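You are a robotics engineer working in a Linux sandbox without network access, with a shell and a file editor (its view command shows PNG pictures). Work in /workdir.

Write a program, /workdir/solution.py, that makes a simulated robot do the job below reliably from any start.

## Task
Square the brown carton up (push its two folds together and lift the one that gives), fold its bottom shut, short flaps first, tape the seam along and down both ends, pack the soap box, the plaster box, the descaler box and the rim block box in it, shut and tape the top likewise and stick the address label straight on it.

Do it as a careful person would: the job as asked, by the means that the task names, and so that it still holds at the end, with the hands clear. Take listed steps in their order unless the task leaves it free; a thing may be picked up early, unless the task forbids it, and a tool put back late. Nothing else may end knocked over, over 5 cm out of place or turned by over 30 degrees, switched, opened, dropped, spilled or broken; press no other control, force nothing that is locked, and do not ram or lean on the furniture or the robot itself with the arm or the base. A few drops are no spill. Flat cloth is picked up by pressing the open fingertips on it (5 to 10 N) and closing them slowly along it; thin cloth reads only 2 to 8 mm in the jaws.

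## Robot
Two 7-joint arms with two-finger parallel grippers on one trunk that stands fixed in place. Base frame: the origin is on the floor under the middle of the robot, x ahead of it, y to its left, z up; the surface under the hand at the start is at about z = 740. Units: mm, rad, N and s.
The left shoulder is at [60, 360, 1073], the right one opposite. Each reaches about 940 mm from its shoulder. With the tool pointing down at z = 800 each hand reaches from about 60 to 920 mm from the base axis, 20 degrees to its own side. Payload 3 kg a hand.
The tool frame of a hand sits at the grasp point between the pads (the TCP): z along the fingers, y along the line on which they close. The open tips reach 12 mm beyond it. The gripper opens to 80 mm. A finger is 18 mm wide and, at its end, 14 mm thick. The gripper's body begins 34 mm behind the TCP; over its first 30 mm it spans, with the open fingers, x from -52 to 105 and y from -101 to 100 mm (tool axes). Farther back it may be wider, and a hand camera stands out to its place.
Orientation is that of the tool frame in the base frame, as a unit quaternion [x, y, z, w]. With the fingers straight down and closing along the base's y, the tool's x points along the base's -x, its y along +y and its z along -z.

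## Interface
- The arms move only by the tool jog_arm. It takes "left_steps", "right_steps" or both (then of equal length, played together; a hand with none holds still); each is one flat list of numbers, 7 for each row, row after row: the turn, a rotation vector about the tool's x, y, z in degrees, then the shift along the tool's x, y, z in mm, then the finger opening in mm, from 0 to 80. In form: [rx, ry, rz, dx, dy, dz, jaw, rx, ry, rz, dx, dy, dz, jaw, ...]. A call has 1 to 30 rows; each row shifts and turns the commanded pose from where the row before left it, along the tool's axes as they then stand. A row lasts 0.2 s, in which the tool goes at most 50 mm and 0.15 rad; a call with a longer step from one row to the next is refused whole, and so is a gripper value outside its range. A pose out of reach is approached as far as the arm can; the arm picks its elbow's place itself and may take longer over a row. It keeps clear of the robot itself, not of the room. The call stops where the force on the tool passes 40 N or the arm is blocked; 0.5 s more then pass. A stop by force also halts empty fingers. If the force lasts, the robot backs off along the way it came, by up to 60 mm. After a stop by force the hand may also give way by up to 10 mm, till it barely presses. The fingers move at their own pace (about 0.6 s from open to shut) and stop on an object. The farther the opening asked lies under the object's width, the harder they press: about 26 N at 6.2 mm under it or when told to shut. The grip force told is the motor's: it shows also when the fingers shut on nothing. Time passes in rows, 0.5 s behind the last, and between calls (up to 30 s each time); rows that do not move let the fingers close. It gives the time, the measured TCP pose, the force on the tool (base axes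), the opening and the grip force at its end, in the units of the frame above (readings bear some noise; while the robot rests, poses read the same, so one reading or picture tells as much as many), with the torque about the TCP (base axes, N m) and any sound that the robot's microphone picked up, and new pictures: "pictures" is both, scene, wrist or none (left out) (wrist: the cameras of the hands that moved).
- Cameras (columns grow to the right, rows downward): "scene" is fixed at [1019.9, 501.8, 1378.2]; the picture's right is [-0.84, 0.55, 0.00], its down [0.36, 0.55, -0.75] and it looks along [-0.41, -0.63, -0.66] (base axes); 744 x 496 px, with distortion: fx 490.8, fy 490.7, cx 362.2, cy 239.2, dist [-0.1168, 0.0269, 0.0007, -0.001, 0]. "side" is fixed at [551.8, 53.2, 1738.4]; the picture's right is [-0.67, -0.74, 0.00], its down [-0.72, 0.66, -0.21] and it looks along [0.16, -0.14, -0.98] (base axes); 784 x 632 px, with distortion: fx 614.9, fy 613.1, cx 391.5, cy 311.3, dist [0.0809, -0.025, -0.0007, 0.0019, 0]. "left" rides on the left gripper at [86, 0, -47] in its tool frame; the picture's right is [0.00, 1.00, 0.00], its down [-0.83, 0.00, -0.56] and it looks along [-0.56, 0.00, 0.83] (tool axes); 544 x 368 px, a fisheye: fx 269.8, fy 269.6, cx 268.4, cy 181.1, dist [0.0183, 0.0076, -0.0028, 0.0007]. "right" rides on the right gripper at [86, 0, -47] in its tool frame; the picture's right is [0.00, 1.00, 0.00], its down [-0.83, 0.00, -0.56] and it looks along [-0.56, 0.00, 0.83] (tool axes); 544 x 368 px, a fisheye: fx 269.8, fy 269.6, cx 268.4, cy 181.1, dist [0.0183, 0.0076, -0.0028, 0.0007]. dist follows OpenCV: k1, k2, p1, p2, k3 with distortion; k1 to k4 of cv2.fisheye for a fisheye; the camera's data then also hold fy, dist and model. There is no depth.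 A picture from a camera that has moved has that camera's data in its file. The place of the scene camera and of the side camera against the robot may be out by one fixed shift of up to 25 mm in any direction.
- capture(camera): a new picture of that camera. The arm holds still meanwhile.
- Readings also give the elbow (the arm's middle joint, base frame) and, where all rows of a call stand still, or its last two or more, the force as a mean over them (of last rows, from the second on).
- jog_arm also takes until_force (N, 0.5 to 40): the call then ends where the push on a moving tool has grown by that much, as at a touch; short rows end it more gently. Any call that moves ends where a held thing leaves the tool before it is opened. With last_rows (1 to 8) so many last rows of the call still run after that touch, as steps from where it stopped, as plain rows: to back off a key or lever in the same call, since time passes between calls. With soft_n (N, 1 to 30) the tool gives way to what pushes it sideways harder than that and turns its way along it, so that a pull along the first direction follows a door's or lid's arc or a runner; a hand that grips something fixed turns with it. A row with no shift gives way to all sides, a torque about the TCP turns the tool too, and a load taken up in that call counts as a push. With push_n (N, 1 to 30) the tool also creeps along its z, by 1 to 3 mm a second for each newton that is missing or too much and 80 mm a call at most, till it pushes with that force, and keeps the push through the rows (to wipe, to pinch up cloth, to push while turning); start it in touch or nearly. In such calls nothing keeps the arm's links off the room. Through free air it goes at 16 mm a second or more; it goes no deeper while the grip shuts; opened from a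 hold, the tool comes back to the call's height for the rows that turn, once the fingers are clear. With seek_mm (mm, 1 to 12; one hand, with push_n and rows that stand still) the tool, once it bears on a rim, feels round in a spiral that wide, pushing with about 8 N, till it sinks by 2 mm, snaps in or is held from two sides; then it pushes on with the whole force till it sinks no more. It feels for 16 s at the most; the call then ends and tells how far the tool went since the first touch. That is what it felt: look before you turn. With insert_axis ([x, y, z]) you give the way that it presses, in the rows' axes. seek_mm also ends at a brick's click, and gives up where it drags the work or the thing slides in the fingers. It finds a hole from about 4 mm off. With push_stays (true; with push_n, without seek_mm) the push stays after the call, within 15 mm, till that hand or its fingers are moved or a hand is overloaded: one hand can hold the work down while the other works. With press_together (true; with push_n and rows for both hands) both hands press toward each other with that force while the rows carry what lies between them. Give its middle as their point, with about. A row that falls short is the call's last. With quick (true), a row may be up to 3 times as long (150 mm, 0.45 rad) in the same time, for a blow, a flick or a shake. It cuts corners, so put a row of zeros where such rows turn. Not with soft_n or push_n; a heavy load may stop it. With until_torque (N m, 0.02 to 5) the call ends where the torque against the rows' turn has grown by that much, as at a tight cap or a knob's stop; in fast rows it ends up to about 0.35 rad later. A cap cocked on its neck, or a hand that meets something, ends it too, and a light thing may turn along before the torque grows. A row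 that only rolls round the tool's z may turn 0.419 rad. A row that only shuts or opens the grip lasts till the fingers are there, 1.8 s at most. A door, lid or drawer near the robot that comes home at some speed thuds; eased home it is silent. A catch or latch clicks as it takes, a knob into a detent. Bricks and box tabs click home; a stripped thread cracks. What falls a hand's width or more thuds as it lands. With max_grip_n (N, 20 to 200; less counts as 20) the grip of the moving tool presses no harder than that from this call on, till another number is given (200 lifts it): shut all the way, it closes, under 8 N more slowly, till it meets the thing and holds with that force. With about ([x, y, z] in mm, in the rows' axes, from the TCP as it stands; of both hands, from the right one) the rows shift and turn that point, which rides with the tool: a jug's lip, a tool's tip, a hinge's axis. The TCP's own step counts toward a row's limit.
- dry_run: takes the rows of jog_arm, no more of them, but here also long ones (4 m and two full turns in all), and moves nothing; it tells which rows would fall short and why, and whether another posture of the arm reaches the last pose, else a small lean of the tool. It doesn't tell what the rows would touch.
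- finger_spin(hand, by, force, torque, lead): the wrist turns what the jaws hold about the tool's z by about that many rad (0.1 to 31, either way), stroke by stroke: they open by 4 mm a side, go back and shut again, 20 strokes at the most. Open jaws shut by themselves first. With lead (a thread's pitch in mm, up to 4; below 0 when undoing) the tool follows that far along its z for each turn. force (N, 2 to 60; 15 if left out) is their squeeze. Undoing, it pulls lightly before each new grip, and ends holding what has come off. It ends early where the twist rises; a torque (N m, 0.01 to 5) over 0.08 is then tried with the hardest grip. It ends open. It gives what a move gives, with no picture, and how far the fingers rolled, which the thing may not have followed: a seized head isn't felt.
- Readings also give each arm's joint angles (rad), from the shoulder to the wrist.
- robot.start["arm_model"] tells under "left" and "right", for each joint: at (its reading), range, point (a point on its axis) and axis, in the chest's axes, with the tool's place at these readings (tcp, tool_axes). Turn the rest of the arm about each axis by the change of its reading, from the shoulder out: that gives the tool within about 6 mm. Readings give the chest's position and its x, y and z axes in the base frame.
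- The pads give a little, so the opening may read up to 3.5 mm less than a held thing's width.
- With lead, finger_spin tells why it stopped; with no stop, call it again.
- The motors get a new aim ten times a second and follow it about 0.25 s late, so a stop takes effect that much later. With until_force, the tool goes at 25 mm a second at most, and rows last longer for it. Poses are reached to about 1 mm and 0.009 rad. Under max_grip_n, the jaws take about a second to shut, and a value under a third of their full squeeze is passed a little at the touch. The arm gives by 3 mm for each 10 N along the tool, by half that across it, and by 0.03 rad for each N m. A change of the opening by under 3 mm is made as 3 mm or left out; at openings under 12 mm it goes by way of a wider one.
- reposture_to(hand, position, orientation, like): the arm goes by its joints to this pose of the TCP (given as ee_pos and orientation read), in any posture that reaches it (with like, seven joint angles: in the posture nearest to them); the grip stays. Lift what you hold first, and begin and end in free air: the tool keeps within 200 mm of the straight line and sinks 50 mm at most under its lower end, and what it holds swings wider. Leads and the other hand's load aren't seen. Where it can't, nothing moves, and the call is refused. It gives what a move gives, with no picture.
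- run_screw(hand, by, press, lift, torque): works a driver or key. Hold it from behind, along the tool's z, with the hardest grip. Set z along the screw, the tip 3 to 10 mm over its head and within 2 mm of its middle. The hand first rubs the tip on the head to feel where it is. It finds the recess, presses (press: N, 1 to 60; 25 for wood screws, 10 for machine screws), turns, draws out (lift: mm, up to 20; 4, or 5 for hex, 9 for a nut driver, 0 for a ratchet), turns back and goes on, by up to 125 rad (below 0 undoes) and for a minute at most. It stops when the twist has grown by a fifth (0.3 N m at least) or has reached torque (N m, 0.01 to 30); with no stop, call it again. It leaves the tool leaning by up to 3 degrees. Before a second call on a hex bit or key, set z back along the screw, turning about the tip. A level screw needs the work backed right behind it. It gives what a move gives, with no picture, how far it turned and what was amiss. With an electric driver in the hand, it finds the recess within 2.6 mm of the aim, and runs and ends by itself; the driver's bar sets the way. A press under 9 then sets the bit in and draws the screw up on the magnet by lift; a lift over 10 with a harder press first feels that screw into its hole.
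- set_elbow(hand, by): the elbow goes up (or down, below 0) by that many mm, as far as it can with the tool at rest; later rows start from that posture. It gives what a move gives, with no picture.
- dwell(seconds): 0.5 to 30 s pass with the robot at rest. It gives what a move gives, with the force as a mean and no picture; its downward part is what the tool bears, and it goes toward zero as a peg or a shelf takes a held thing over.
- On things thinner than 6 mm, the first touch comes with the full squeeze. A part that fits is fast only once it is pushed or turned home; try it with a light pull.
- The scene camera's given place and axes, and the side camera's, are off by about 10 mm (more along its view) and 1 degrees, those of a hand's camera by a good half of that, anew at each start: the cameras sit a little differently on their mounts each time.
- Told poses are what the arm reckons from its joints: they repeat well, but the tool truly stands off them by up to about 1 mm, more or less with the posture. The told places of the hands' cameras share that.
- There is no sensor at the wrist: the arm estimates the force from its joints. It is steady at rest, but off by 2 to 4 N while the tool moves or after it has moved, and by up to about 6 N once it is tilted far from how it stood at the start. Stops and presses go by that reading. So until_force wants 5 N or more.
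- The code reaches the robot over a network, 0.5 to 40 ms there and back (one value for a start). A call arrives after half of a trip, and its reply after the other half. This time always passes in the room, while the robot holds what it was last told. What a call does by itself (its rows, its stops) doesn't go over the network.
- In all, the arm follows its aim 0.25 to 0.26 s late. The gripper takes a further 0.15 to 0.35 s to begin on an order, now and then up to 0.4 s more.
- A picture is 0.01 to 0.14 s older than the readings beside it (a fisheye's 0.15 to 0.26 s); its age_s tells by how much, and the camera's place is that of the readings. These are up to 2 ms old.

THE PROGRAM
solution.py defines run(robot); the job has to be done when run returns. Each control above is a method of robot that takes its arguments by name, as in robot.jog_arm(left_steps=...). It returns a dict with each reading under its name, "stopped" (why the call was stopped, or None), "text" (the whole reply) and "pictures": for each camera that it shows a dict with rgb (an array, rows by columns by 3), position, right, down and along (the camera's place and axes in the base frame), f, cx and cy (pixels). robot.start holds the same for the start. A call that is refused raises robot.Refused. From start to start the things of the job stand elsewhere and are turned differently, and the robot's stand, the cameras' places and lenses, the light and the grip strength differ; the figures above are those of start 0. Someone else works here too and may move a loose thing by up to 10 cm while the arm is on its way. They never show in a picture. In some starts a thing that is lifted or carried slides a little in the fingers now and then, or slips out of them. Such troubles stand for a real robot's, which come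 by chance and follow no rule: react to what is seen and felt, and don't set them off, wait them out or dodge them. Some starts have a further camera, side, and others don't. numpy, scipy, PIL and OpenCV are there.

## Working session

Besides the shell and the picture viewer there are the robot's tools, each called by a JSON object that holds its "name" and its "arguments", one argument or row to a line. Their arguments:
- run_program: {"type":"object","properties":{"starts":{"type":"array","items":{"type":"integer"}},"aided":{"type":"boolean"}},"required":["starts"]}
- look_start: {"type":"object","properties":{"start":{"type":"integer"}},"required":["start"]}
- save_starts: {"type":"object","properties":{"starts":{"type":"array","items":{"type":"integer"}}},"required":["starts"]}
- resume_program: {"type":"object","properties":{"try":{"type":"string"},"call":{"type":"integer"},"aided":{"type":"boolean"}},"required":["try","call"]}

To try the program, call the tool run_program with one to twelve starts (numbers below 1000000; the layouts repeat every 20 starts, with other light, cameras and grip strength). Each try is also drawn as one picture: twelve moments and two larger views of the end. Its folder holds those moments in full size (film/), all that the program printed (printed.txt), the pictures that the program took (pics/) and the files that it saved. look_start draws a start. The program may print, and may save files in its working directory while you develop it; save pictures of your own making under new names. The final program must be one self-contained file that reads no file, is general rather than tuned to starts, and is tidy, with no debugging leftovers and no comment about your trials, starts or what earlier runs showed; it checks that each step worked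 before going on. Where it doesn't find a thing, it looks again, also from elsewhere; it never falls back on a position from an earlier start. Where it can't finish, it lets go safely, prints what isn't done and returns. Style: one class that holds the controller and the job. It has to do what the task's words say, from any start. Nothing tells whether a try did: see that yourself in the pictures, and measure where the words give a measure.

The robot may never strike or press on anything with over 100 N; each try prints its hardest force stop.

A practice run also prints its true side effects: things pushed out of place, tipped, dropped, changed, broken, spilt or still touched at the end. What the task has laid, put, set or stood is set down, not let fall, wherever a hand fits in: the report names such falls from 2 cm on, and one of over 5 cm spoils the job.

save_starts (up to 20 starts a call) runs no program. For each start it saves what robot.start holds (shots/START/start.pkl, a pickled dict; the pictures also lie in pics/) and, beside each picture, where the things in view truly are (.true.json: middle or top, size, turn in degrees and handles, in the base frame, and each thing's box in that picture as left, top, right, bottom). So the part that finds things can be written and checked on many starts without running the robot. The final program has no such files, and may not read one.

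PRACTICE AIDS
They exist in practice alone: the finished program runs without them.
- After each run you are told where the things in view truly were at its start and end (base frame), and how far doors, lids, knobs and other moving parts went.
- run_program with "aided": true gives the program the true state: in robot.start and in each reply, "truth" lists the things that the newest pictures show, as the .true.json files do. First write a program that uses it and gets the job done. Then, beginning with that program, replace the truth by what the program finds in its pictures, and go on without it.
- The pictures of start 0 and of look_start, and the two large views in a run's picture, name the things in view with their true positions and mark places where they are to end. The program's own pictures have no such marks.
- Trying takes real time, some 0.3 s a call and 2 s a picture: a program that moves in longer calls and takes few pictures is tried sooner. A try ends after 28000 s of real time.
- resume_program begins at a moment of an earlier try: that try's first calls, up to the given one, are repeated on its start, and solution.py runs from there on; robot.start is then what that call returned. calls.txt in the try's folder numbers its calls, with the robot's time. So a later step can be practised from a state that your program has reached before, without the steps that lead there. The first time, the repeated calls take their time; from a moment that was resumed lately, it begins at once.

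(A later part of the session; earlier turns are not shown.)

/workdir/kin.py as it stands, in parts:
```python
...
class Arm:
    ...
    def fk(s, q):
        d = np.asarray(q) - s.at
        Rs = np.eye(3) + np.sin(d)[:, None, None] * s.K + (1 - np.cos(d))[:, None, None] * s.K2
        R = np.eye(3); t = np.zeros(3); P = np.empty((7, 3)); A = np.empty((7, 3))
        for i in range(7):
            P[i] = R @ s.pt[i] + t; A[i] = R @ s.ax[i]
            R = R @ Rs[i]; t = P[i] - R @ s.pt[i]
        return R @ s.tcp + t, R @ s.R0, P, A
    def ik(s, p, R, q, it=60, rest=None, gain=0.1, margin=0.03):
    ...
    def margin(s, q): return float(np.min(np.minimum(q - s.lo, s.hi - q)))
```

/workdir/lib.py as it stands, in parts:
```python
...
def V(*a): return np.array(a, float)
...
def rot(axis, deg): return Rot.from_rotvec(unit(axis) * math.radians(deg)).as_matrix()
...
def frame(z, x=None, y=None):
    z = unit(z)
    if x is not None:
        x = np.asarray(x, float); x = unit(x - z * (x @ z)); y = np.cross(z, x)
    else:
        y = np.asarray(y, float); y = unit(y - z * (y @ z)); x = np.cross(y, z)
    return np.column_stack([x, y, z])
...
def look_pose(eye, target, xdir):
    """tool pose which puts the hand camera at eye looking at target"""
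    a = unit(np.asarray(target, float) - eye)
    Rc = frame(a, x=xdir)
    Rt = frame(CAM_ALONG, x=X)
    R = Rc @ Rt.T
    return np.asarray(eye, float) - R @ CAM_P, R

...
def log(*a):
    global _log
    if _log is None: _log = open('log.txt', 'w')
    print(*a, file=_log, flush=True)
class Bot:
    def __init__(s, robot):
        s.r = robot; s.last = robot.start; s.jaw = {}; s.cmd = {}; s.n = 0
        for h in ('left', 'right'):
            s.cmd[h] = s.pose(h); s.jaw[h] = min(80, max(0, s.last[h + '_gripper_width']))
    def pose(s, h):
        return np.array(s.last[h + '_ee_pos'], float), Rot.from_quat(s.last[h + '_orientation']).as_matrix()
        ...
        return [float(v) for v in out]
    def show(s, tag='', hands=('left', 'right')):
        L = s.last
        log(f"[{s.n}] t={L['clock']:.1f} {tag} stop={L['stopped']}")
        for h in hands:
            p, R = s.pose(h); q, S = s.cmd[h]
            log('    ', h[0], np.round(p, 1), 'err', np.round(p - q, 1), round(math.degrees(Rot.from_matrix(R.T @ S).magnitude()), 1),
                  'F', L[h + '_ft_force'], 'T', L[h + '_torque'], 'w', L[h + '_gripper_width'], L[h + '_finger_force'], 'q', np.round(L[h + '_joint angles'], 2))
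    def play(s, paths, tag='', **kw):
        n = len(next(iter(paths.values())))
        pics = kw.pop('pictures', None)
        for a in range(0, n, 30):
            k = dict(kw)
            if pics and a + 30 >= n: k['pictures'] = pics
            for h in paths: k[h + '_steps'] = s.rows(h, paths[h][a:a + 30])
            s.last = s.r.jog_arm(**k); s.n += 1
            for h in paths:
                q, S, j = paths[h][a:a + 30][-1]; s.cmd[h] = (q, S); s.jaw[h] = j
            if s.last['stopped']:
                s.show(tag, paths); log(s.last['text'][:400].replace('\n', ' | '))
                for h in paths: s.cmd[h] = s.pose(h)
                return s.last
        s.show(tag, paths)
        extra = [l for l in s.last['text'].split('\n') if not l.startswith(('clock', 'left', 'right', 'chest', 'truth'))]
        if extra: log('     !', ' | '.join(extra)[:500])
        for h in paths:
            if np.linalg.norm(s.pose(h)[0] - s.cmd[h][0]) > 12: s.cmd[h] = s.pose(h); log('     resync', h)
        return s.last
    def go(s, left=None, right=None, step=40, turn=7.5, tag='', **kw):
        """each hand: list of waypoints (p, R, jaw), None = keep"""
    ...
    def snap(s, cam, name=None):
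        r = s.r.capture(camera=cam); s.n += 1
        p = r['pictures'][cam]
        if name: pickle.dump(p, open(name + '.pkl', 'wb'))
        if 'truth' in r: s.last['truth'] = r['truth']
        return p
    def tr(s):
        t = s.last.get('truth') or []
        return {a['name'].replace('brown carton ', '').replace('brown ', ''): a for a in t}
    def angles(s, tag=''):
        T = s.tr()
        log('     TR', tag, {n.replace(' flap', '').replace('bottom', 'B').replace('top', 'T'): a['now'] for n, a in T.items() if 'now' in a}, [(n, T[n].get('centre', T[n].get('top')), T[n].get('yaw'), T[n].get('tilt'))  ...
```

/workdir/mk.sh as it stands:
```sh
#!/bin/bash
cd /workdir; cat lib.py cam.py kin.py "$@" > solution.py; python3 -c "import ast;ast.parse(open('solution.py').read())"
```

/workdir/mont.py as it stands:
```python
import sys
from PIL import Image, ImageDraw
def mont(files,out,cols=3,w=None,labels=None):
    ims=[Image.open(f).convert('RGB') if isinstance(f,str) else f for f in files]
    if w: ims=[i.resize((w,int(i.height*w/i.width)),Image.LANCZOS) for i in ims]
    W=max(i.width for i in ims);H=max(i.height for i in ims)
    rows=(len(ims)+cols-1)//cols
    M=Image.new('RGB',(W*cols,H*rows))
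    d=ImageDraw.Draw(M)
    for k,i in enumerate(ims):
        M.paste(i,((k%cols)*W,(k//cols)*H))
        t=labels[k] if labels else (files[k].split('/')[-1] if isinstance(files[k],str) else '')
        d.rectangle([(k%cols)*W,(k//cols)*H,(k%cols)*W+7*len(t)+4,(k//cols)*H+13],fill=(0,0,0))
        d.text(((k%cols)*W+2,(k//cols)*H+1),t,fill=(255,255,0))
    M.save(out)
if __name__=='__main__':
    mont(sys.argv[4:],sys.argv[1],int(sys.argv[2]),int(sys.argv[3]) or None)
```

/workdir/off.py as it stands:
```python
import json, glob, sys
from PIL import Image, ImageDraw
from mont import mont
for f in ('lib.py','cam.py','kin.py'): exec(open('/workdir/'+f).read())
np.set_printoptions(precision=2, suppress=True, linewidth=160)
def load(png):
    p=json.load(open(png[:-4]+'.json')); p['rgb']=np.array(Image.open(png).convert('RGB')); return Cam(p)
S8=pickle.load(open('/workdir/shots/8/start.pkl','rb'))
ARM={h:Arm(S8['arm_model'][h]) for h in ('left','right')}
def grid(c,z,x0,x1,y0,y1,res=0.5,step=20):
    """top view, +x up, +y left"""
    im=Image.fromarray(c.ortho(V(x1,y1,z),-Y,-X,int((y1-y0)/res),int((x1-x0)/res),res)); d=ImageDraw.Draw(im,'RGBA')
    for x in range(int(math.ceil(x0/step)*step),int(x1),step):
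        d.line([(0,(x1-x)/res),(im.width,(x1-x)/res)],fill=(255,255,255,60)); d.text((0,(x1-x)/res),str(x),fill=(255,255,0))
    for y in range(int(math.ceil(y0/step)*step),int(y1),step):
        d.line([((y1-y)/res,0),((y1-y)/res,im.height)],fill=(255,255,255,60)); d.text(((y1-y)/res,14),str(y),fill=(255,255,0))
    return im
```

View /workdir/v/a.png

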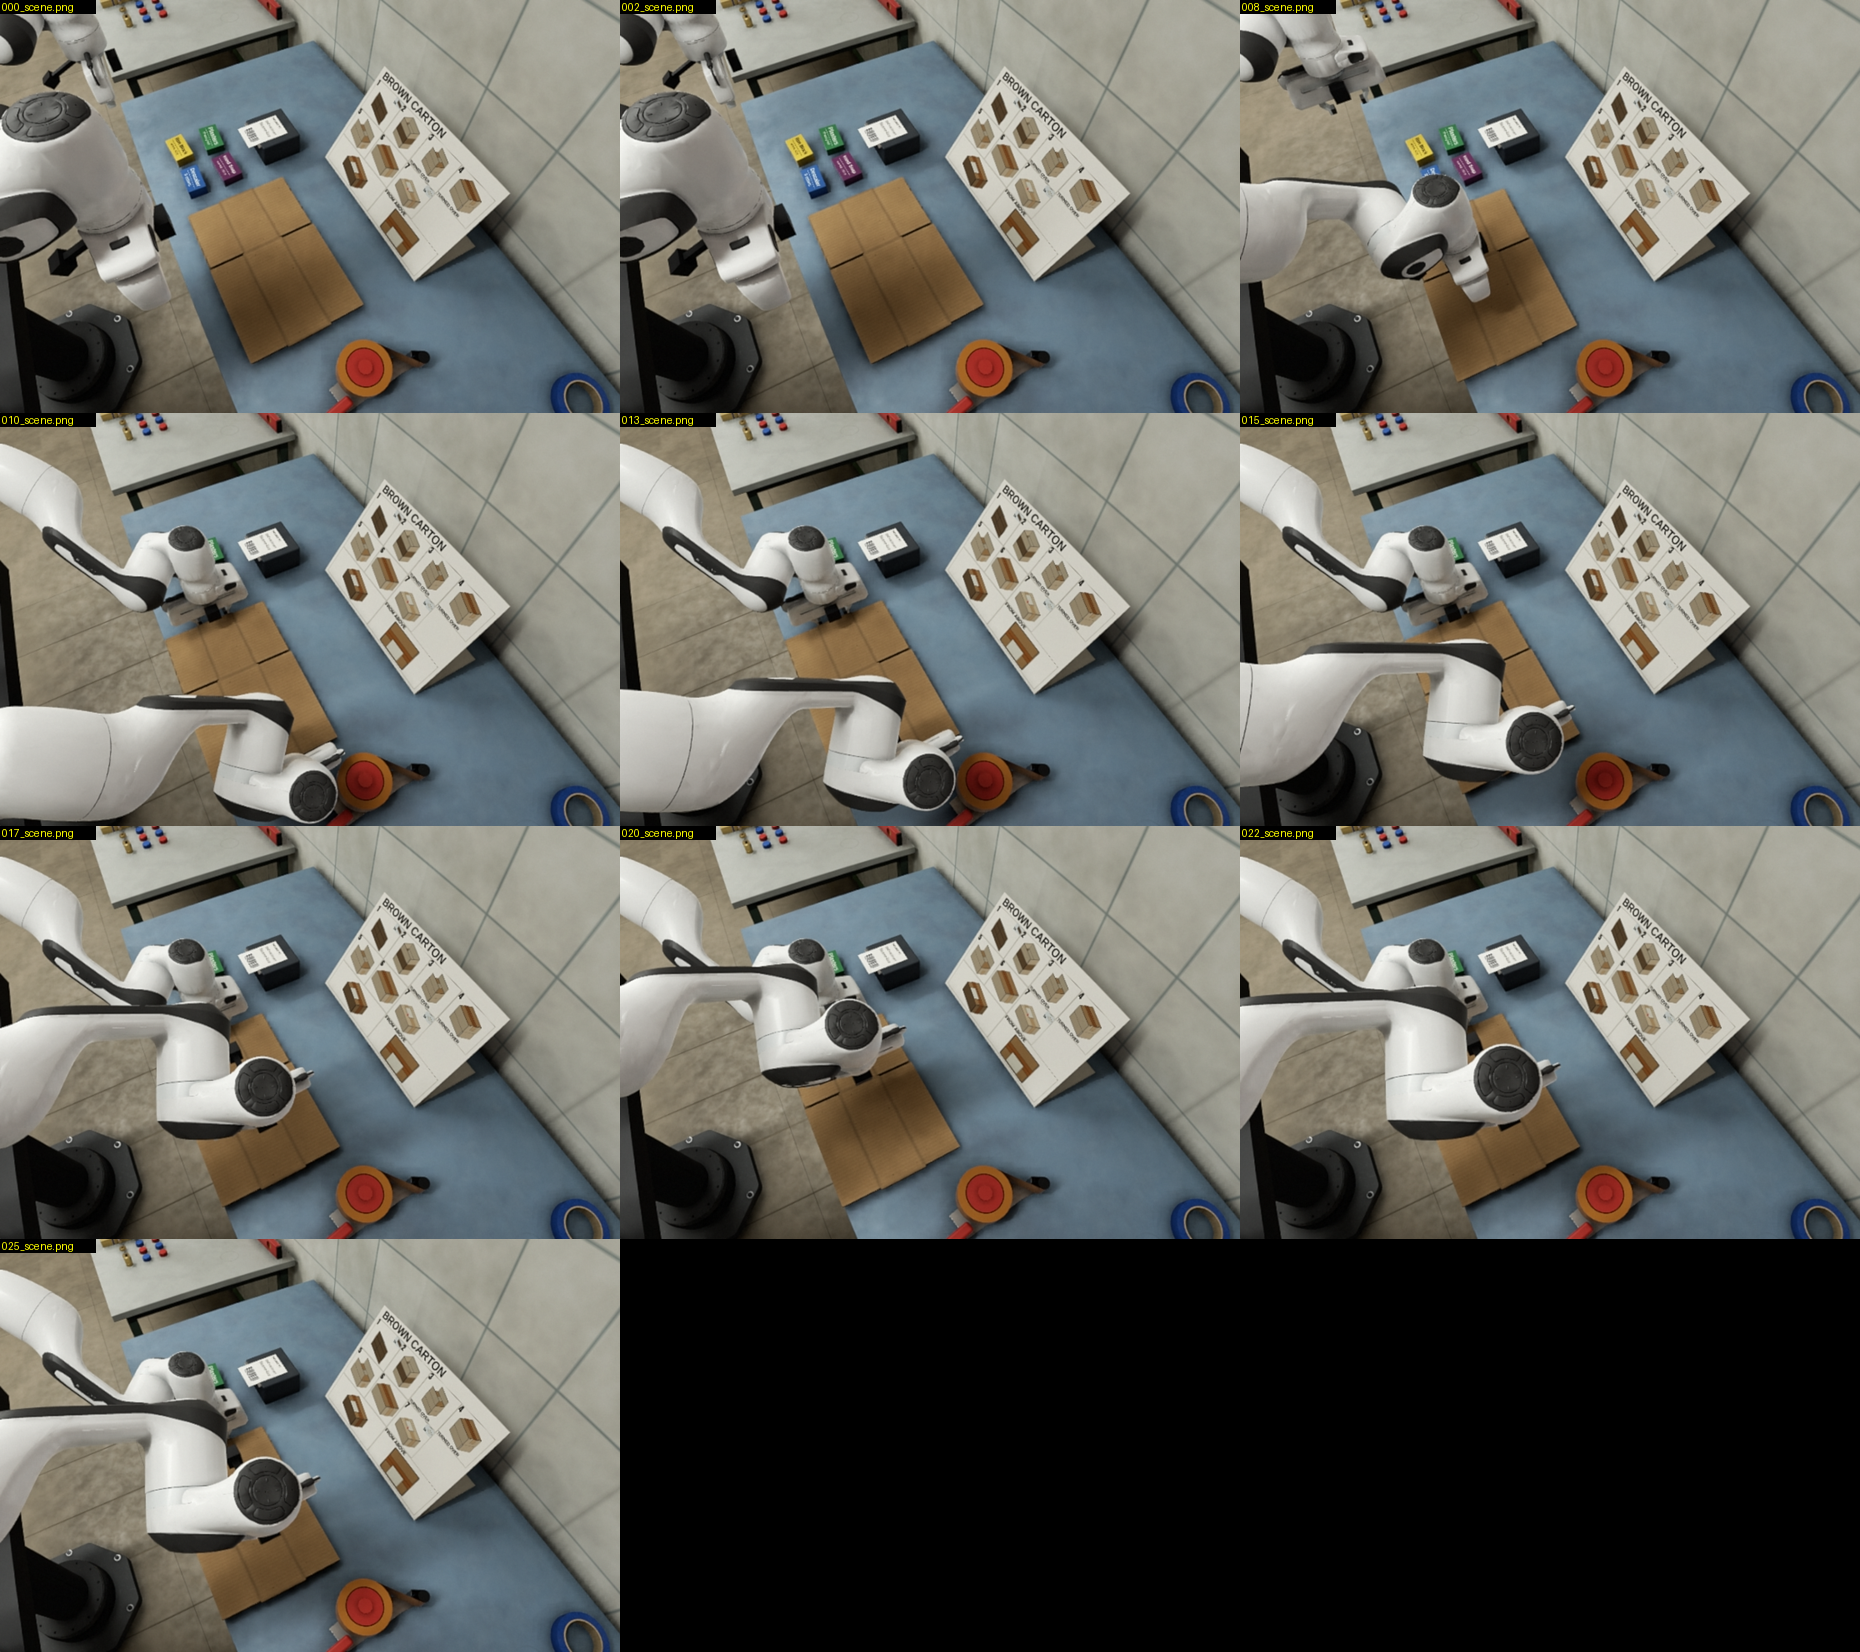

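```bash
cd /workdir; python3 - <<'E'
s=open('lib.py').read()
a=s.index("    def show("); b=s.index("    def play(")
s=s[:a]+'''    def show(s, tag='', hands=('left', 'right')):
        L = s.last; f = lambda v, n=0: ','.join(f'{x:.{n}f}' for x in v)
        t = f"[{s.n}] {L['clock']:.0f}s {tag}" + (' STOP:' + L['stopped'][:60] if L['stopped'] else '')
        for h in hands:
            p, R = s.pose(h); q, S = s.cmd[h]; e = np.linalg.norm(p - q); a = math.degrees(Rot.from_matrix(R.T @ S).magnitude())
            t += f" | {h[0]} {f(p)}" + (f" err {f(p - q)}/{a:.0f}" if e > 2 or a > 1.5 else '') + f" F {f(L[h + '_ft_force'], 1)} w{L[h + '_gripper_width']:.1f}"
            if s.verbose: t += f" T {f(L[h + '_torque'], 2)} q {f(L[h + '_joint angles'], 1)}"
        log(t)
    verbose = False
'''+s[b:]
s=s.replace("; log(s.last['text'][:400].replace('\\n', ' | '))","")
a=s.index("    def angles(")
s=s[:a]+'''    def angles(s, tag=''):
        T = s.tr()
        k = lambda n: n[0].replace('b', 'k') + {'wall': 'W', 'bottom': 'B', 'top': 'T'}[n.split()[1]]
        log('     TR', tag, ' '.join(sorted((f"{k(n)}{a['now']:.0f}" for n, a in T.items() if 'now' in a), key=lambda x: x[1] + x[0])),
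            *[f"{n[-3:]}={','.join('%.0f' % v for v in T[n]['centre'])} y{T[n].get('yaw'):.0f} t{T[n].get('tilt')}" for n in ('carton', 'red tape gun') if n in T])
'''
open('lib.py','w').write(s)
E
cat > last.sh <<'E'
#!/bin/bash
# last.sh [pattern] [cols] [width]
cd /workdir; R=$(ls -d runs/* | tail -1); echo $R $(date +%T); cut -c1-240 $R/log.txt; tail -5 $R/printed.txt
if [ -n "$1" ]; then python3 mont.py v/a.png ${2:-3} ${3:-500} $(ls $R/pics/*.png | grep -v /000_ | grep -E "$1"); fi
E
chmod +x last.sh
cat > e3.py <<'E'
def run(robot):
    b = Bot(robot); b.angles()
    x=696; yl=-50; yr=yl-410
    RL=frame(-Z,x=Y); RR=rot(X,20)@frame(-Z,x=Y)
    tipR=lambda y,z: V(x,y,z)-RR@V(9,0,12)
    b.go(right=(tipR(yr-10,747),RR,60),step=3,until_force=8,tag='push'); b.angles()
    b.go(right=(tipR(yr+20,747),RR,60),step=3,until_force=8,tag='push'); b.angles()
    p0=b.cmd['right'][0]+V(0,2,0)
    b.go(right=(p0,RR,60),pictures='wrist'); b.angles()
    c=p0+V(0,170,-6)
    for th in (6,12,20,30,45,60,75,90,100,110):
        a=math.radians(th)
        b.go(right=(c+V(0,-170*math.cos(a)+min(th/4,5),170*math.sin(a)-min(th/4,5)),RR,60),left=(None,None,60),step=6,tag=f'th{th}',pictures='both' if th in (45,110) else None); b.angles()
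    p=b.cmd['right'][0]
    b.go(right=(p+V(0,-60,10),RR,60),step=6,tag='back'); b.angles()
    b.go(right=(p+V(0,-120,60),RR,60),step=10,tag='back',pictures='both'); b.angles()
    robot.dwell(seconds=5); b.snap('scene'); b.angles()
E
./mk.sh e3.py
```

```text
(no output)
```

{"name": "resume_program", "arguments": {
  "try": "004_start8",
  "call": 9,
  "aided": true
}}

```text
start 8: the program ran to its end; ended at 46 s after 17 calls; force stops 2, the hardest at 43 N; side effects: none; picture: runs/005_start8/film.png
truly, at the start (base frame, mm): brown carton middle [760.0, -165.0, 742.0], turned -90.0 degrees; soap box middle [770.0, 40.0, 755.0], turned -87.0 degrees; brown carton inside top [715.0, -165.0, 828.0], turned -90.0 degrees; plaster box middle [770.0, 165.0, 753.0], turned -94.0 degrees; descaler box middle [675.0, 40.0, 757.0], turned -92.0 degrees; rim block box middle [675.0, 165.0, 756.0], turned -85.0 degrees; address label middle [895.0, 70.0, 815.0], turned -90.0 degrees; brown carton back bottom flap middle [666.0, -335.0, 752.0], turned to 0.0 degrees (shut 90.0, open 0.0); brown carton right bottom flap middle [670.0, -370.0, 745.0], turned to -0.0 degrees (shut 90.0, open 0.0); brown carton back wall middle [760.0, -335.0, 752.0], turned to 178.0 degrees (shut 90.0, open 0.0); brown carton front bottom flap middle [666.0, -165.0, 742.0], turned to 0.0 degrees (shut 90.0, open 0.0); brown carton right wall middle [760.0, -370.0, 745.0], turned to 2.0 degrees (shut 90.0, open 0.0); brown carton left bottom flap middle [670.0, -130.0, 749.0], turned to 0.0 degrees (shut 90.0, open 0.0); brown carton left wall middle [760.0, -130.0, 749.0], turned to 2.0 degrees (shut 90.0, open 0.0); label feeder middle [921.0, 70.0, 777.0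], turned -90.0 degrees; brown carton back top flap middle [854.0, -335.0, 752.0], turned to 0.0 degrees (shut 90.0, open 0.0)
truly, at the end (base frame, mm): brown carton middle [705.0, -216.0, 742.0], turned -91.0 degrees; soap box middle [778.0, 60.0, 755.0], turned -89.0 degrees; brown carton inside top [661.0, -215.0, 828.0], turned -91.0 degrees; plaster box middle [770.0, 165.0, 753.0], turned -94.0 degrees; descaler box middle [675.0, 47.0, 757.0], turned -92.0 degrees; rim block box middle [675.0, 165.0, 756.0], turned -85.0 degrees; address label middle [895.0, 70.0, 815.0], turned -90.0 degrees; brown carton back wall middle [703.0, -328.0, 873.0], turned to 131.4 degrees (shut 90.0, open 0.0); brown carton back bottom flap middle [609.0, -327.0, 873.0], turned to 0.0 degrees (shut 90.0, open 0.0); brown carton left wall middle [706.0, -151.0, 809.0], turned to 48.6 degrees (shut 90.0, open 0.0); brown carton back top flap middle [797.0, -330.0, 873.0], turned to 0.0 degrees (shut 90.0, open 0.0); brown carton right wall middle [702.0, -394.0, 806.0], turned to 48.6 degrees (shut 90.0, open 0.0); brown carton left top flap middle [796.0, -152.0, 809.0], turned to -0.0 degrees (shut 90.0, open 0.0); brown carton left bottom flap middle [616.0, -149.0, 809.0], turned to -0.0 degrees (shut 90.0, open 0.0); brown carton right bottom flap middle [612.0, -392.0, 806.0], turned to -0.0 degrees (shut 90.0, open 0.0); brown carton right top flap middle [792.0, -395.0, 806.0], turned to -0.0 degrees (shut 90.0, open 0.0)
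truly, parts that move: brown carton back bottom flap turns from 90 (shut) to 0 (open) degrees: 0 at the start, 0 to 0 on the way, 0 at the end; brown carton right bottom flap turns from 90 (shut) to 0 (open) degrees: -0 at the start, -0 to -0 on the way, -0 at the end; brown carton back wall turns from 90 (shut) to 0 (open) degrees: 178 at the start, 64 to 178 on the way, 131.4 at the end; brown carton front bottom flap turns from 90 (shut) to 0 (open) degrees: 0 at the start, 0 to 0 on the way, 0 at the end; brown carton right wall turns from 90 (shut) to 0 (open) degrees: 2 at the start, 2 to 114.4 on the way, 48.6 at the end; brown carton left bottom flap turns from 90 (shut) to 0 (open) degrees: 0 at the start, 0 to 0 on the way, -0 at the end; brown carton left wall turns from 90 (shut) to 0 (open) degrees: 2 at the start, 2 to 116 on the way, 48.6 at the end; brown carton back top flap turns from 90 (shut) to 0 (open) degrees: 0 at the start, 0 to 0 on the way, 0 at the end
```

```bash
cd /workdir; ./last.sh 'scene|right' 4 450
```

```text
runs/005_start8 22:05:31
     TR  fB0 kB0 lB0 fT0 kT0 lT0 kW178 lW2 ton=694,-171,742 y-92 t0 gun=784,-586,769 y10 t0
[1] 16s push | r 696,-482,755 F -0.9,1.1,1.7 w60.1
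     TR  fB0 kB0 lB0 fT0 kT0 lT0 kW178 lW2 ton=694,-171,742 y-92 t0 gun=784,-586,769 y10 t0
[2] 18s push STOP:stopped in row 7 (right hand): the force on the tool changed | r 695,-470,755 err -1,-17,-0/0 F 0.9,0.2,0.4 w60.1
     TR  fB0 kB0 lB0 fT0 kT0 lT0 kW178 lW2 ton=698,-168,742 y-90 t0 gun=784,-586,769 y10 t0
[3] 19s  | r 695,-470,755 F 0.3,-1.5,0.1 w60.1
     TR  fB0 kB0 lB0 fT0 kT0 lT0 kW178 lW2 ton=698,-167,742 y-90 t0 gun=784,-586,769 y10 t0
[4] 20s th6 | l 696,-39,755 err 1,3,-0/0 F -1.9,4.5,-1.7 w60.1 | r 696,-468,765 err 0,-3,-0/0 F -0.8,-3.8,-0.3 w60.1
     TR  fB0 kB0 lB0 fT0 kT0 lT0 kW178 lW2 ton=698,-167,744 y-90 t1 gun=784,-586,769 y10 t0
[5] 21s th12 | l 696,-37,755 err 2,5,-0/0 F -1.9,7.7,-1.1 w60.1 | r 696,-466,781 err 0,-4,0/0 F -1.0,-8.7,-0.9 w60.1
     TR  fB0 kB0 lB0 fT0 kT0 lT0 kW178 lW2 ton=698,-165,749 y-90 t3 gun=784,-586,769 y10 t0
[6] 22s th20 | l 697,-36,755 err 2,6,-0/0 F -1.8,10.2,-1.3 w60.1 | r 696,-458,803 err 0,-5,1/0 F -0.3,-9.1,0.4 w60.1
     TR  fB0 kB0 lB0 fT0 kT0 lT0 kW162 lW18 ton=699,-164,742 y-90 t0 gun=784,-586,769 y10 t0
[7] 24s th30 | l 697,-36,755 err 2,7,-0/0 F -2.2,11.1,-0.9 w60.1 | r 696,-446,832 err 0,-6,3/0 F 0.3,-9.6,2.6 w60.1
     TR  fB0 kB0 lB0 fT0 kT0 lT0 kW152 lW28 ton=699,-164,742 y-90 t0 gun=784,-586,769 y10 t0
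[8] 26s th45 | l 697,-35,754 err 2,8,-1/0 F -2.1,12.3,-1.3 w60.1 | r 697,-419,868 err 2,-6,4/0 F 0.2,-11.9,7.5 w60.1
     TR  fB0 kB0 lB0 fT0 kT0 lT0 rT-0 kW137 lW43 ton=699,-164,742 y-90 t0
[9] 28s th60 | l 699,-33,758 err 4,9,3/2 F -3.2,20.2,4.0 w60.1 | r 697,-388,896 err 1,-10,5/1 F -0.5,-15.6,5.9 w60.1
     TR  fB0 kB0 lB0 fT0 kT0 lT0 rT-0 kW122 lW58 ton=700,-166,742 y-90 t0
[10] 30s th75 | l 703,-28,765 err 8,14,10/4 F -0.5,30.5,14.6 w60.1 | r 698,-348,919 err 3,-11,11/1 F -0.4,-20.3,15.2 w60.1
     resync left
     resync right
     TR  fB0 kB0 lB0 fT0 kT0 lT0 rT-0 kW102 lW78 ton=704,-182,742 y-91 t0
[11] 31s th90 STOP:stopped in row 4 (left hand): the force on the tool passed i | l 705,-26,765 err 2,3,0/2 F 0.1,8.1,1.7 w60.1 | r 699,-342,921 err 3,-50,7/1 F 0.6,-3.8,1.1 w60.1
     TR  fB0 kB0 lB0 fT0 kT0 lT0 rT-0 kW99 lW81 ton=703,-184,742 y-91 t0
[12] 35s th100 | l 712,-12,766 err 7,13,1/6 F -1.9,32.9,-0.5 w60.1 | r 697,-280,912 err 2,-16,1/2 F -0.7,-33.8,2.0 w60.1
     ! stops so far: 1, the hardest at 43 N
     resync left
     resync right
     TR  fB0 kB0 lB0 fT0 kT0 lT0 rT-0 kW64 lW116 ton=705,-213,750 y-91 t4
[13] 36s th110 STOP:stopped in row 3 (right hand): the force on the tool passed  | l 711,-13,766 err -0,-1,0/3 F -2.2,4.7,-3.7 w60.1 | r 696,-279,910 err 1,-44,6/2 F 0.2,-4.9,0.4 w60.1
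     TR  kB0 lB-0 rB-0 kT0 lT-0 rT-0 kW66 lW114 rW114 ton=702,-217,742 y-91 t0
[14] 38s back | r 697,-336,922 err 0,3,2/0 F 1.1,0.3,4.8 w60.1
     ! stops so far: 2, the hardest at 43 N
     TR  kB0 lB-0 rB-0 kT0 lT-0 rT-0 kW86 lW94 rW94 ton=705,-216,742 y-91 t0
[15] 41s back | r 697,-395,970 err 0,4,0/0 F 0.1,0.5,0.0 w60.1
     ! stops so far: 2, the hardest at 43 N
     TR  kB0 lB-0 rB-0 kT0 lT-0 rT-0 kW131 lW49 rW49 ton=705,-216,742 y-91 t0
     TR  kB0 lB-0 rB-0 kT0 lT-0 rT-0 kW131 lW49 rW49 ton=705,-216,742 y-91 t0
```

```bash
cd /workdir
cat > gunlib.py <<'E'
def gun_true(b):
    """gun frame (origin at roller) from truth"""
    t=b.tr().get('red tape gun')
    if not t: return None
    return t
def gun_frame(s, alpha, up=Z):
    a=math.radians(alpha); gx=-math.cos(a)*s-math.sin(a)*up; gy=-math.sin(a)*s+math.cos(a)*up
    return np.column_stack([gx,gy,np.cross(gx,gy)])
def gun_in_tool(b,h='right'):
    t=b.tr().get('red tape gun')
    if not t: log('     no gun'); return
    p,R=b.pose(h); c=R.T@(np.array(t['centre'])-p); k=R.T@(np.array(t['handles'][0])-p)
    log('     gun in tool: centre',np.round(c),'handle',np.round(k),'yaw',t['yaw'],'tilt',t['tilt'])
    return c,k
E
cat > e4.py <<'E'
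def run(robot):
    b = Bot(robot); b.verbose=True
    G0=rot(Z,9); H=V(695,-619,769)
    R=frame(-Z,x=-G0[:,0]); g=H+G0@V(48,0,-3)
    b.go(right=[(g+120*Z,R,50),(g+50*Z,R,44)]); b.snap('right'); gun_in_tool(b)
    b.go(right=(g,R,44),step=15)
    b.go(right=[(None,None,0)]*5,tag='grip'); gun_in_tool(b)
    b.go(right=(g+120*Z,R,0),step=10,tag='lift',pictures='scene'); gun_in_tool(b)
    b.go(right=(V(620,-420,950),R,0),tag='in'); gun_in_tool(b)
    Tp=V(-182,33.5,-3); TR=frame(-Z,x=-X)
    def tool(r,al,s=Y):
        G=gun_frame(s,al); return (r+G@Tp,G@TR,0)
    b.go(right=tool(V(720,-400,830),90),tag='hang',turn=5); gun_in_tool(b)
    p,R=look_pose(V(690,-120,900),V(720,-400,830),Z)
    b.go(left=[(V(600,100,1000),frame(-Z,x=-Y)),(p,R)],pictures='both'); gun_in_tool(b)
    for al in (60,30,0,90):
        b.go(right=tool(V(720,-400,850),al),tag=f'al{al}',turn=5); gun_in_tool(b)
E
./mk.sh gunlib.py e4.py
```

```text
(no output)
```

{"name": "run_program", "arguments": {
  "starts": [8],
  "aided": true
}}

```text
start 8: the program ran to its end; ended at 34 s after 13 calls; force stops 0; side effects: supplies gun is still touched; supplies descaler is still touched; picture: runs/006_start8/film.png
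truly, at the start (base frame, mm): brown carton middle [760.0, -165.0, 742.0], turned -90.0 degrees; soap box middle [770.0, 40.0, 755.0], turned -87.0 degrees; brown carton inside top [715.0, -165.0, 828.0], turned -90.0 degrees; plaster box middle [770.0, 165.0, 753.0], turned -94.0 degrees; descaler box middle [675.0, 40.0, 757.0], turned -92.0 degrees; rim block box middle [675.0, 165.0, 756.0], turned -85.0 degrees; address label middle [895.0, 70.0, 815.0], turned -90.0 degrees; brown carton back bottom flap middle [666.0, -335.0, 752.0], turned to 0.0 degrees (shut 90.0, open 0.0); brown carton right bottom flap middle [670.0, -370.0, 745.0], turned to -0.0 degrees (shut 90.0, open 0.0); brown carton back wall middle [760.0, -335.0, 752.0], turned to 178.0 degrees (shut 90.0, open 0.0); brown carton front bottom flap middle [666.0, -165.0, 742.0], turned to 0.0 degrees (shut 90.0, open 0.0); brown carton right wall middle [760.0, -370.0, 745.0], turned to 2.0 degrees (shut 90.0, open 0.0); brown carton left bottom flap middle [670.0, -130.0, 749.0], turned to 0.0 degrees (shut 90.0, open 0.0); brown carton left wall middle [760.0, -130.0, 749.0], turned to 2.0 degrees (shut 90.0, open 0.0); label feeder middle [921.0, 70.0, 777.0], turned -90.0 degrees; brown carton back top flap middle [854.0, -335.0, 752.0], turned to 0.0 degrees (shut 90.0, open 0.0)
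truly, at the end (base frame, mm): brown carton middle [760.0, -165.0, 742.0], turned -90.0 degrees; soap box middle [770.0, 40.0, 755.0], turned -87.0 degrees; brown carton inside top [715.0, -165.0, 828.0], turned -90.0 degrees; plaster box middle [770.0, 165.0, 753.0], turned -94.0 degrees; descaler box middle [677.0, 38.0, 757.0], turned -92.0 degrees; rim block box middle [675.0, 165.0, 756.0], turned -85.0 degrees; address label middle [895.0, 70.0, 815.0], turned -90.0 degrees; red tape gun middle [724.0, -383.0, 944.0], turned -82.0 degrees; brown carton left bottom flap middle [670.0, -130.0, 749.0], turned to 0.0 degrees (shut 90.0, open 0.0); brown carton front bottom flap middle [666.0, -165.0, 742.0], turned to 0.0 degrees (shut 90.0, open 0.0); brown carton left wall middle [760.0, -130.0, 749.0], turned to 2.0 degrees (shut 90.0, open 0.0); brown carton left top flap middle [850.0, -130.0, 749.0], turned to 0.0 degrees (shut 90.0, open 0.0); brown carton front top flap middle [854.0, -165.0, 742.0], turned to 0.0 degrees (shut 90.0, open 0.0); brown carton back bottom flap middle [666.0, -335.0, 752.0], turned to 0.0 degrees (shut 90.0, open 0.0); brown carton back wall middle [760.0, -335.0, 752.0], turned to 178.0 degrees (shut 90.0, open 0.0); brown carton right wall middle [760.0, -370.0, 745.0], turned to 2.0 degrees (shut 90.0, open 0.0)
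truly, parts that move: brown carton back bottom flap turns from 90 (shut) to 0 (open) degrees: 0 at the start, 0 to 0 on the way, 0 at the end; brown carton right bottom flap turns from 90 (shut) to 0 (open) degrees: -0 at the start, -0 to -0 on the way, -0 at the end; brown carton back wall turns from 90 (shut) to 0 (open) degrees: 178 at the start, 178 to 178 on the way, 178 at the end; brown carton front bottom flap turns from 90 (shut) to 0 (open) degrees: 0 at the start, 0 to 0 on the way, 0 at the end; brown carton right wall turns from 90 (shut) to 0 (open) degrees: 2 at the start, 2 to 2 on the way, 2 at the end; brown carton left bottom flap turns from 90 (shut) to 0 (open) degrees: 0 at the start, 0 to 0 on the way, 0 at the end; brown carton left wall turns from 90 (shut) to 0 (open) degrees: 2 at the start, 2 to 2 on the way, 2 at the end; brown carton back top flap turns from 90 (shut) to 0 (open) degrees: 0 at the start, 0 to 0 on the way, 0 at the end
```

```bash
cd /workdir; ./last.sh 'scene|left' 3 600
```

```text
runs/006_start8 22:08:26
[1] 3s  | r 742,-611,817 F -0.7,-0.2,0.8 w43.9 T -0.07,-0.05,-0.12 q -0.3,0.9,-0.1,1.4,0.1,0.9,-0.5
     gun in tool: centre [-45.  19.  48.] handle [48.  0. 48.] yaw 10.0 tilt 0
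[3] 4s  | r 742,-612,766 F 0.3,0.3,1.1 w43.9 T -0.18,-0.03,0.07 q -0.3,1.0,-0.1,1.4,0.1,0.8,-0.5
[4] 6s grip | r 742,-612,766 F 0.3,1.2,0.2 w22.1 T -0.15,-0.21,0.06 q -0.3,1.0,-0.1,1.4,0.1,0.8,-0.6
     gun in tool: centre [-45.  17.  -3.] handle [48.  0. -3.] yaw 9.0 tilt 0
[5] 9s lift | r 742,-612,886 F -0.7,-0.5,-4.5 w22.1 T -0.09,0.25,0.00 q -0.3,0.8,-0.1,1.4,0.1,1.0,-0.5
     gun in tool: centre [-45.  17.   1.] handle [48. -0. -7.] yaw 9.0 tilt 5
[6] 11s in | r 619,-420,950 F 0.3,0.3,-2.7 w22.1 T -0.25,0.46,0.08 q -0.1,0.2,-0.0,2.1,0.0,0.8,-0.3
     gun in tool: centre [-46.  17.   2.] handle [48. -0. -6.] yaw 9.0 tilt 5
[8] 19s hang | r 709,-432,1004 err -14,1,-8/23 F 1.1,-1.0,-5.4 w22.1 T 0.05,0.26,-0.07 q 0.3,0.3,-0.4,2.2,-2.9,0.9,0.2
     resync right
     gun in tool: centre [-45.  17.   2.] handle [48. -0. -7.] yaw 69.0 tilt 91
[9] 24s  STOP:stopped in row 27 (left hand): the arm was blocked (hand on  | l 691,-168,856 err -7,26,20/11 F 1.7,3.3,-4.1 w79.9 T -0.03,0.07,-0.20 q 0.1,1.4,0.8,1.2,1.5,0.9,0.5
     gun in tool: centre [-46.  17.   1.] handle [48.  0. -7.] yaw 69.0 tilt 91
[10] 26s al60 | r 712,-413,1010 err -11,-75,-14/40 F 0.9,-2.2,-4.7 w22.1 T 0.24,0.18,0.00 q 1.2,0.7,-1.2,2.2,-2.9,0.8,0.6
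     ! the left wrist leant on something, up to 17 N | stops so far: 1
     resync right
     gun in tool: centre [-45.  18.   1.] handle [47.  0. -6.] yaw 52.0 tilt 93
[11] 29s al30 | r 723,-259,969 F 1.4,-0.5,-4.8 w22.1 T 0.33,0.19,-0.03 q 1.5,1.2,-1.3,2.1,-2.8,0.7,-0.2
     ! the left wrist leant on something, up to 9 N | stops so far: 1
     gun in tool: centre [-46.  18.   1.] handle [47.  0. -7.] yaw -84.0 tilt 93
[12] 31s al0 | r 722,-218,882 F 1.2,-0.9,-5.2 w22.1 T 0.31,0.15,-0.02 q 1.5,1.4,-1.2,2.0,-2.5,0.6,-0.7
     ! the left wrist leant on something, up to 9 N | stops so far: 1
     gun in tool: centre [-46.  18.   2.] handle [48.  0. -7.] yaw -85.0 tilt 90
[13] 34s al90 | r 722,-341,968 err -1,93,-64/39 F 1.4,-0.7,-5.6 w22.1 T 0.37,0.21,-0.14 q 1.4,1.6,-1.4,2.2,-2.9,0.8,0.7
     ! the left wrist leant on something, up to 11 N | stops so far: 1
     resync right
     gun in tool: centre [-45.  18.   1.] handle [48.  1. -6.] yaw -82.0 tilt 94
```

View /workdir/v/a.png

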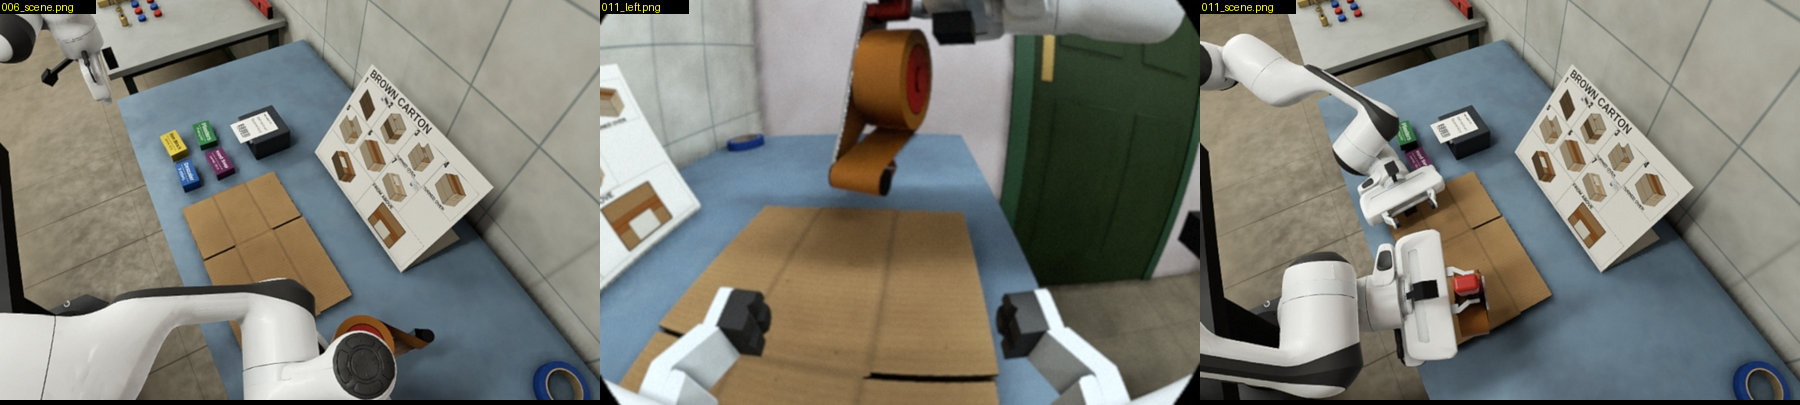

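```bash
cd /workdir
cat > plan.py <<'E'
from off import *
exec(open('/workdir/gunlib.py').read())
def spheres(h,q,jaw=40):
    p,R,P,A=ARM[h].fk(q); side=A[5]*(1 if h=='right' else -1); W=P[4]
    f=A[4]*np.sign(A[4]@(P[3]-W)); S=[]
    for t in (0,.33,.66): S.append((P[1]+t*(P[2]-P[1]),62,'upper'))
    for k in (-35,35): S.append((P[3]+k*A[3],60,'elbow'))
    for d in (384,320,250): S.append((W+f*d,58,'fore'))
    for d,o,r in ((190,45,40),(140,75,32),(90,85,32),(45,80,40),(0,65,52)): S.append((W+f*d+side*o,r,'strip'))
    S.append((W,55,'wrist'))
    for z in (-245,-205,-165,-135): S.append((p+R@V(0,0,z),48,'l7'))
    S.append((p+R@V(42,0,-200)*0+(W+P[6]-R[:,2]*107)/2,50,'l6'))
    for y in (-75,-38,0,38,75):
        S.append((p+R@V(0,y,-58),24,'hand')); S.append((p+R@V(0,y,-78),28,'hand'))
    S.append((p+R@V(86,0,-50),19,'cam')); S.append((p+R@V(55,0,-85),12,'cam')); S.append((p+R@V(-38,0,-60),18,'box'))
    return S
def box(c,size,yaw=0): return (np.array(c,float),rot(Z,yaw),np.array(size)/2)
ROOM={'table':box((930,-200,720),(746,1400,40)),'boxes':box((710,110,757),(240,280,34)),'feeder':box((910,90,777),(200,200,76)),'card':box((1130,-250,900),(230,420,320))}
def clear(h,q,room=None,other=None):
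    S=spheres(h,q); best=(999,'')
    for n,(c,R,hs) in (ROOM if room is None else room).items():
        for p,r,nm in S:
            d=np.abs(R.T@(p-c))-hs; d=np.linalg.norm(np.maximum(d,0))+min(d.max(),0)-r
            if d<best[0]: best=(round(float(d)),nm+'-'+n)
    if other is not None:
        for p2,r2,n2 in other:
            for p,r,nm in S:
                d=np.linalg.norm(p-p2)-r-r2
                if d<best[0]: best=(round(float(d)),nm+'-o'+n2)
    return best
def sols(h,p,R,n=40,seed=0):
    A=ARM[h]; rng=np.random.default_rng(seed); out=[]
    for i in range(n):
        q0=A.at if i==0 else np.clip(A.at+rng.normal(0,1,7)*V(.6,.5,.7,.4,1.3,.6,1.5),A.lo+.1,A.hi-.1)
        q,e=A.ik(p,R,q0,50)
        if e<1 and q[3]>0.5 and all(np.abs(q-o).max()>0.3 for o in out): out.append(q)
    return sorted(out,key=lambda q:-A.margin(q))
def track(h,q,poses,step=25,turn=8):
    A=ARM[h]; Q=[]; worst=0; c,S=A.fk(q)[:2]
    for w in poses:
        p,R=w[:2]; rv=Rot.from_matrix(S.T@R).as_rotvec(); n=max(1,int(np.ceil(max(np.linalg.norm(p-c)/step,np.degrees(np.linalg.norm(rv))/turn))))
        for k in range(1,n+1):
            q,e=A.ik(c+(p-c)*k/n,S@Rot.from_rotvec(rv*k/n).as_matrix(),q,15); worst=max(worst,e)
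        c,S=p,R; Q.append(q)
    return np.array(Q),worst
E
python3 - <<'E'
from plan import *
Tp=V(-182,33.5,-3); TR=frame(-Z,x=-X)
def tool(r,al,s):
    G=gun_frame(s,al); return (r+G@Tp,G@TR)
for top in (926,846):
  for psi,c in ((0,(690,-130)),(15,(700,-150)),(30,(705,-170)),(45,(715,-200)),(60,(700,-200))):
    s=V(-math.cos(math.radians(psi)),math.sin(math.radians(psi)),0); C=V(*c,top)
    P=[tool(C-132*s-50*Z,100,s),tool(C-132*s+12*Z,100,s),tool(C-60*s+12*Z,80,s),tool(C+132*s+12*Z,35,s),tool(C+132*s-50*Z,35,s),tool(C+132*s-50*Z,65,s)]
    best=None
    for q in sols('right',*P[0],n=25):
        Q,w=track('right',q,P); m=min(ARM['right'].margin(x) for x in Q)
        if w<1 and (best is None or m>best[0]): best=(m,Q[0],Q[-2],min(clear('right',x) for x in Q))
    print(top,psi,best)
E
```

```text
926 0 None
926 15 (0.33200364383496384, array([-0.38,  1.17,  0.77,  0.96,  1.01,  1.07,  1.38]), array([-1.5 ,  0.23,  1.79,  2.7 ,  2.  ,  1.15, -0.63]), (44, 'hand-card'))
926 30 (0.3434761709203058, array([ 0.37,  0.91, -0.68,  1.37,  2.23,  1.47,  1.24]), array([ 1.13, -0.02, -0.65,  2.66,  2.52,  1.15, -0.69]), (79, 'hand-card'))
926 45 None
926 60 None
846 0 None
846 15 (0.35598934491424705, array([-0.34,  1.29,  0.71,  0.89,  1.04,  1.11,  1.3 ]), array([-0.93,  0.57,  1.14,  2.63,  1.9 ,  1.01, -0.91]), (44, 'hand-card'))
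846 30 (0.35820052997282037, array([-0.46,  1.03,  0.6 ,  1.29,  1.44,  0.95,  1.02]), array([-0.55,  0.43,  0.95,  2.59,  2.41,  1.13, -1.04]), (79, 'hand-card'))
846 45 None
846 60 None
```

```bash
cd /workdir; python3 - <<'E'
s=open('lib.py').read()
s+='''    def repost(s, h, p, R, like=None, tag=''):
        k = {} if like is None else {'like': [float(v) for v in like]}
        s.last = s.r.reposture_to(hand=h, position=[float(v) for v in p], orientation=[float(v) for v in Rot.from_matrix(R).as_quat()], **k); s.n += 1
        s.cmd[h] = (np.array(p, float), R); s.show('repost ' + tag, (h,))
        if np.linalg.norm(s.pose(h)[0] - p) > 6: s.cmd[h] = s.pose(h)
'''
s=s.replace("s.cmd[h] = s.pose(h); s.jaw[h] = min(80, max(0, s.last[h + '_gripper_width']))","s.cmd[h] = s.pose(h); s.jaw[h] = 0 if s.last[h + '_finger_force'] > 10 else min(80, max(0, s.last[h + '_gripper_width']))")
s=s.replace("if not l.startswith(('clock', 'left', 'right', 'chest', 'truth'))","if not l.startswith(('clock', 'left', 'right', 'chest', 'truth', 'stops so far'))")
open('lib.py','w').write(s)
E
cat > e5.py <<'E'
GR=rot(Y,5); TP=V(-182,33.5,-3)
TR=GR.T@frame(-Z,x=-X)
def gtool(r,al,s):
    G=gun_frame(s,al); return (r+G@TP,G@TR,0)
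def run(robot):
    b = Bot(robot)
    s=-X; T=lambda x,z,al: gtool(V(x,-300,z),al,s)
    b.go(right=T(740,830,70),turn=5,tag='hang')
    p,R=look_pose(V(620,-110,930),V(690,-300,770),Z)
    b.go(left=[(V(600,100,1050),frame(-Z,x=-Y)),(p,R)],pictures='both'); gun_in_tool(b)
    b.go(right=T(740,780,70),tag='near'); gun_in_tool(b)
    b.go(right=T(740,750,70),step=2,until_force=6,tag='touch'); gun_in_tool(b)
    z=(b.cmd['right'][0]-gtool(V(0,0,0),70,s)[0])[2]; log('z',z)
    z-=3
    b.go(right=[T(740,z,70)]*3,tag='press'); gun_in_tool(b); b.snap('left')
    for x in (720,690,660):
        b.go(right=T(x,z,70),step=5,tag=f'x{x}'); gun_in_tool(b)
    b.snap('left'); b.angles()
    b.go(right=T(660,z+30,70),step=5,tag='lift'); gun_in_tool(b); b.snap('left'); b.angles()
E
python3 - <<'E'
from plan import *
exec(open('e5.py').read())
Q,w=track('right',V(-0.1,0.2,-0.0,2.1,0.0,0.8,-0.3),[gtool(V(740,-300,830),70,-X),gtool(V(660,-300,760),70,-X),gtool(V(660,-300,760),150,-X)]); print(Q,w,[clear('right',q) for q in Q])
p,R=look_pose(V(620,-110,930),V(690,-300,770),Z)
Q2,w=track('left',ARM['left'].at,[(V(600,100,1050),frame(-Z,x=-Y)),(p,R)]); print(p,Q2,w,[clear('left',Q2[-1],None,spheres('right',q)) for q in Q])
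E
./mk.sh gunlib.py e5.py
```

```text
[[-0.37  0.63  0.18  1.67  1.3   1.6   0.49]
 [-0.4   0.57  0.16  1.95  1.28  1.57  0.27]
 [-0.2   1.68  0.77  0.29  0.62  1.87  2.05]] 238.4564855496509 [(210, 'hand-card'), (154, 'box-table'), (60, 'hand-table')]
[ 634.11 -148.31  840.9 ] [[ 0.38  0.17  0.07  1.9  -0.01  1.07  2.03]
 [ 0.03  1.08  0.71  1.6   2.11  0.68  0.09]] 0.0408165450746788 [(28, 'l7-boxes'), (28, 'l7-boxes'), (28, 'l7-boxes')]
```

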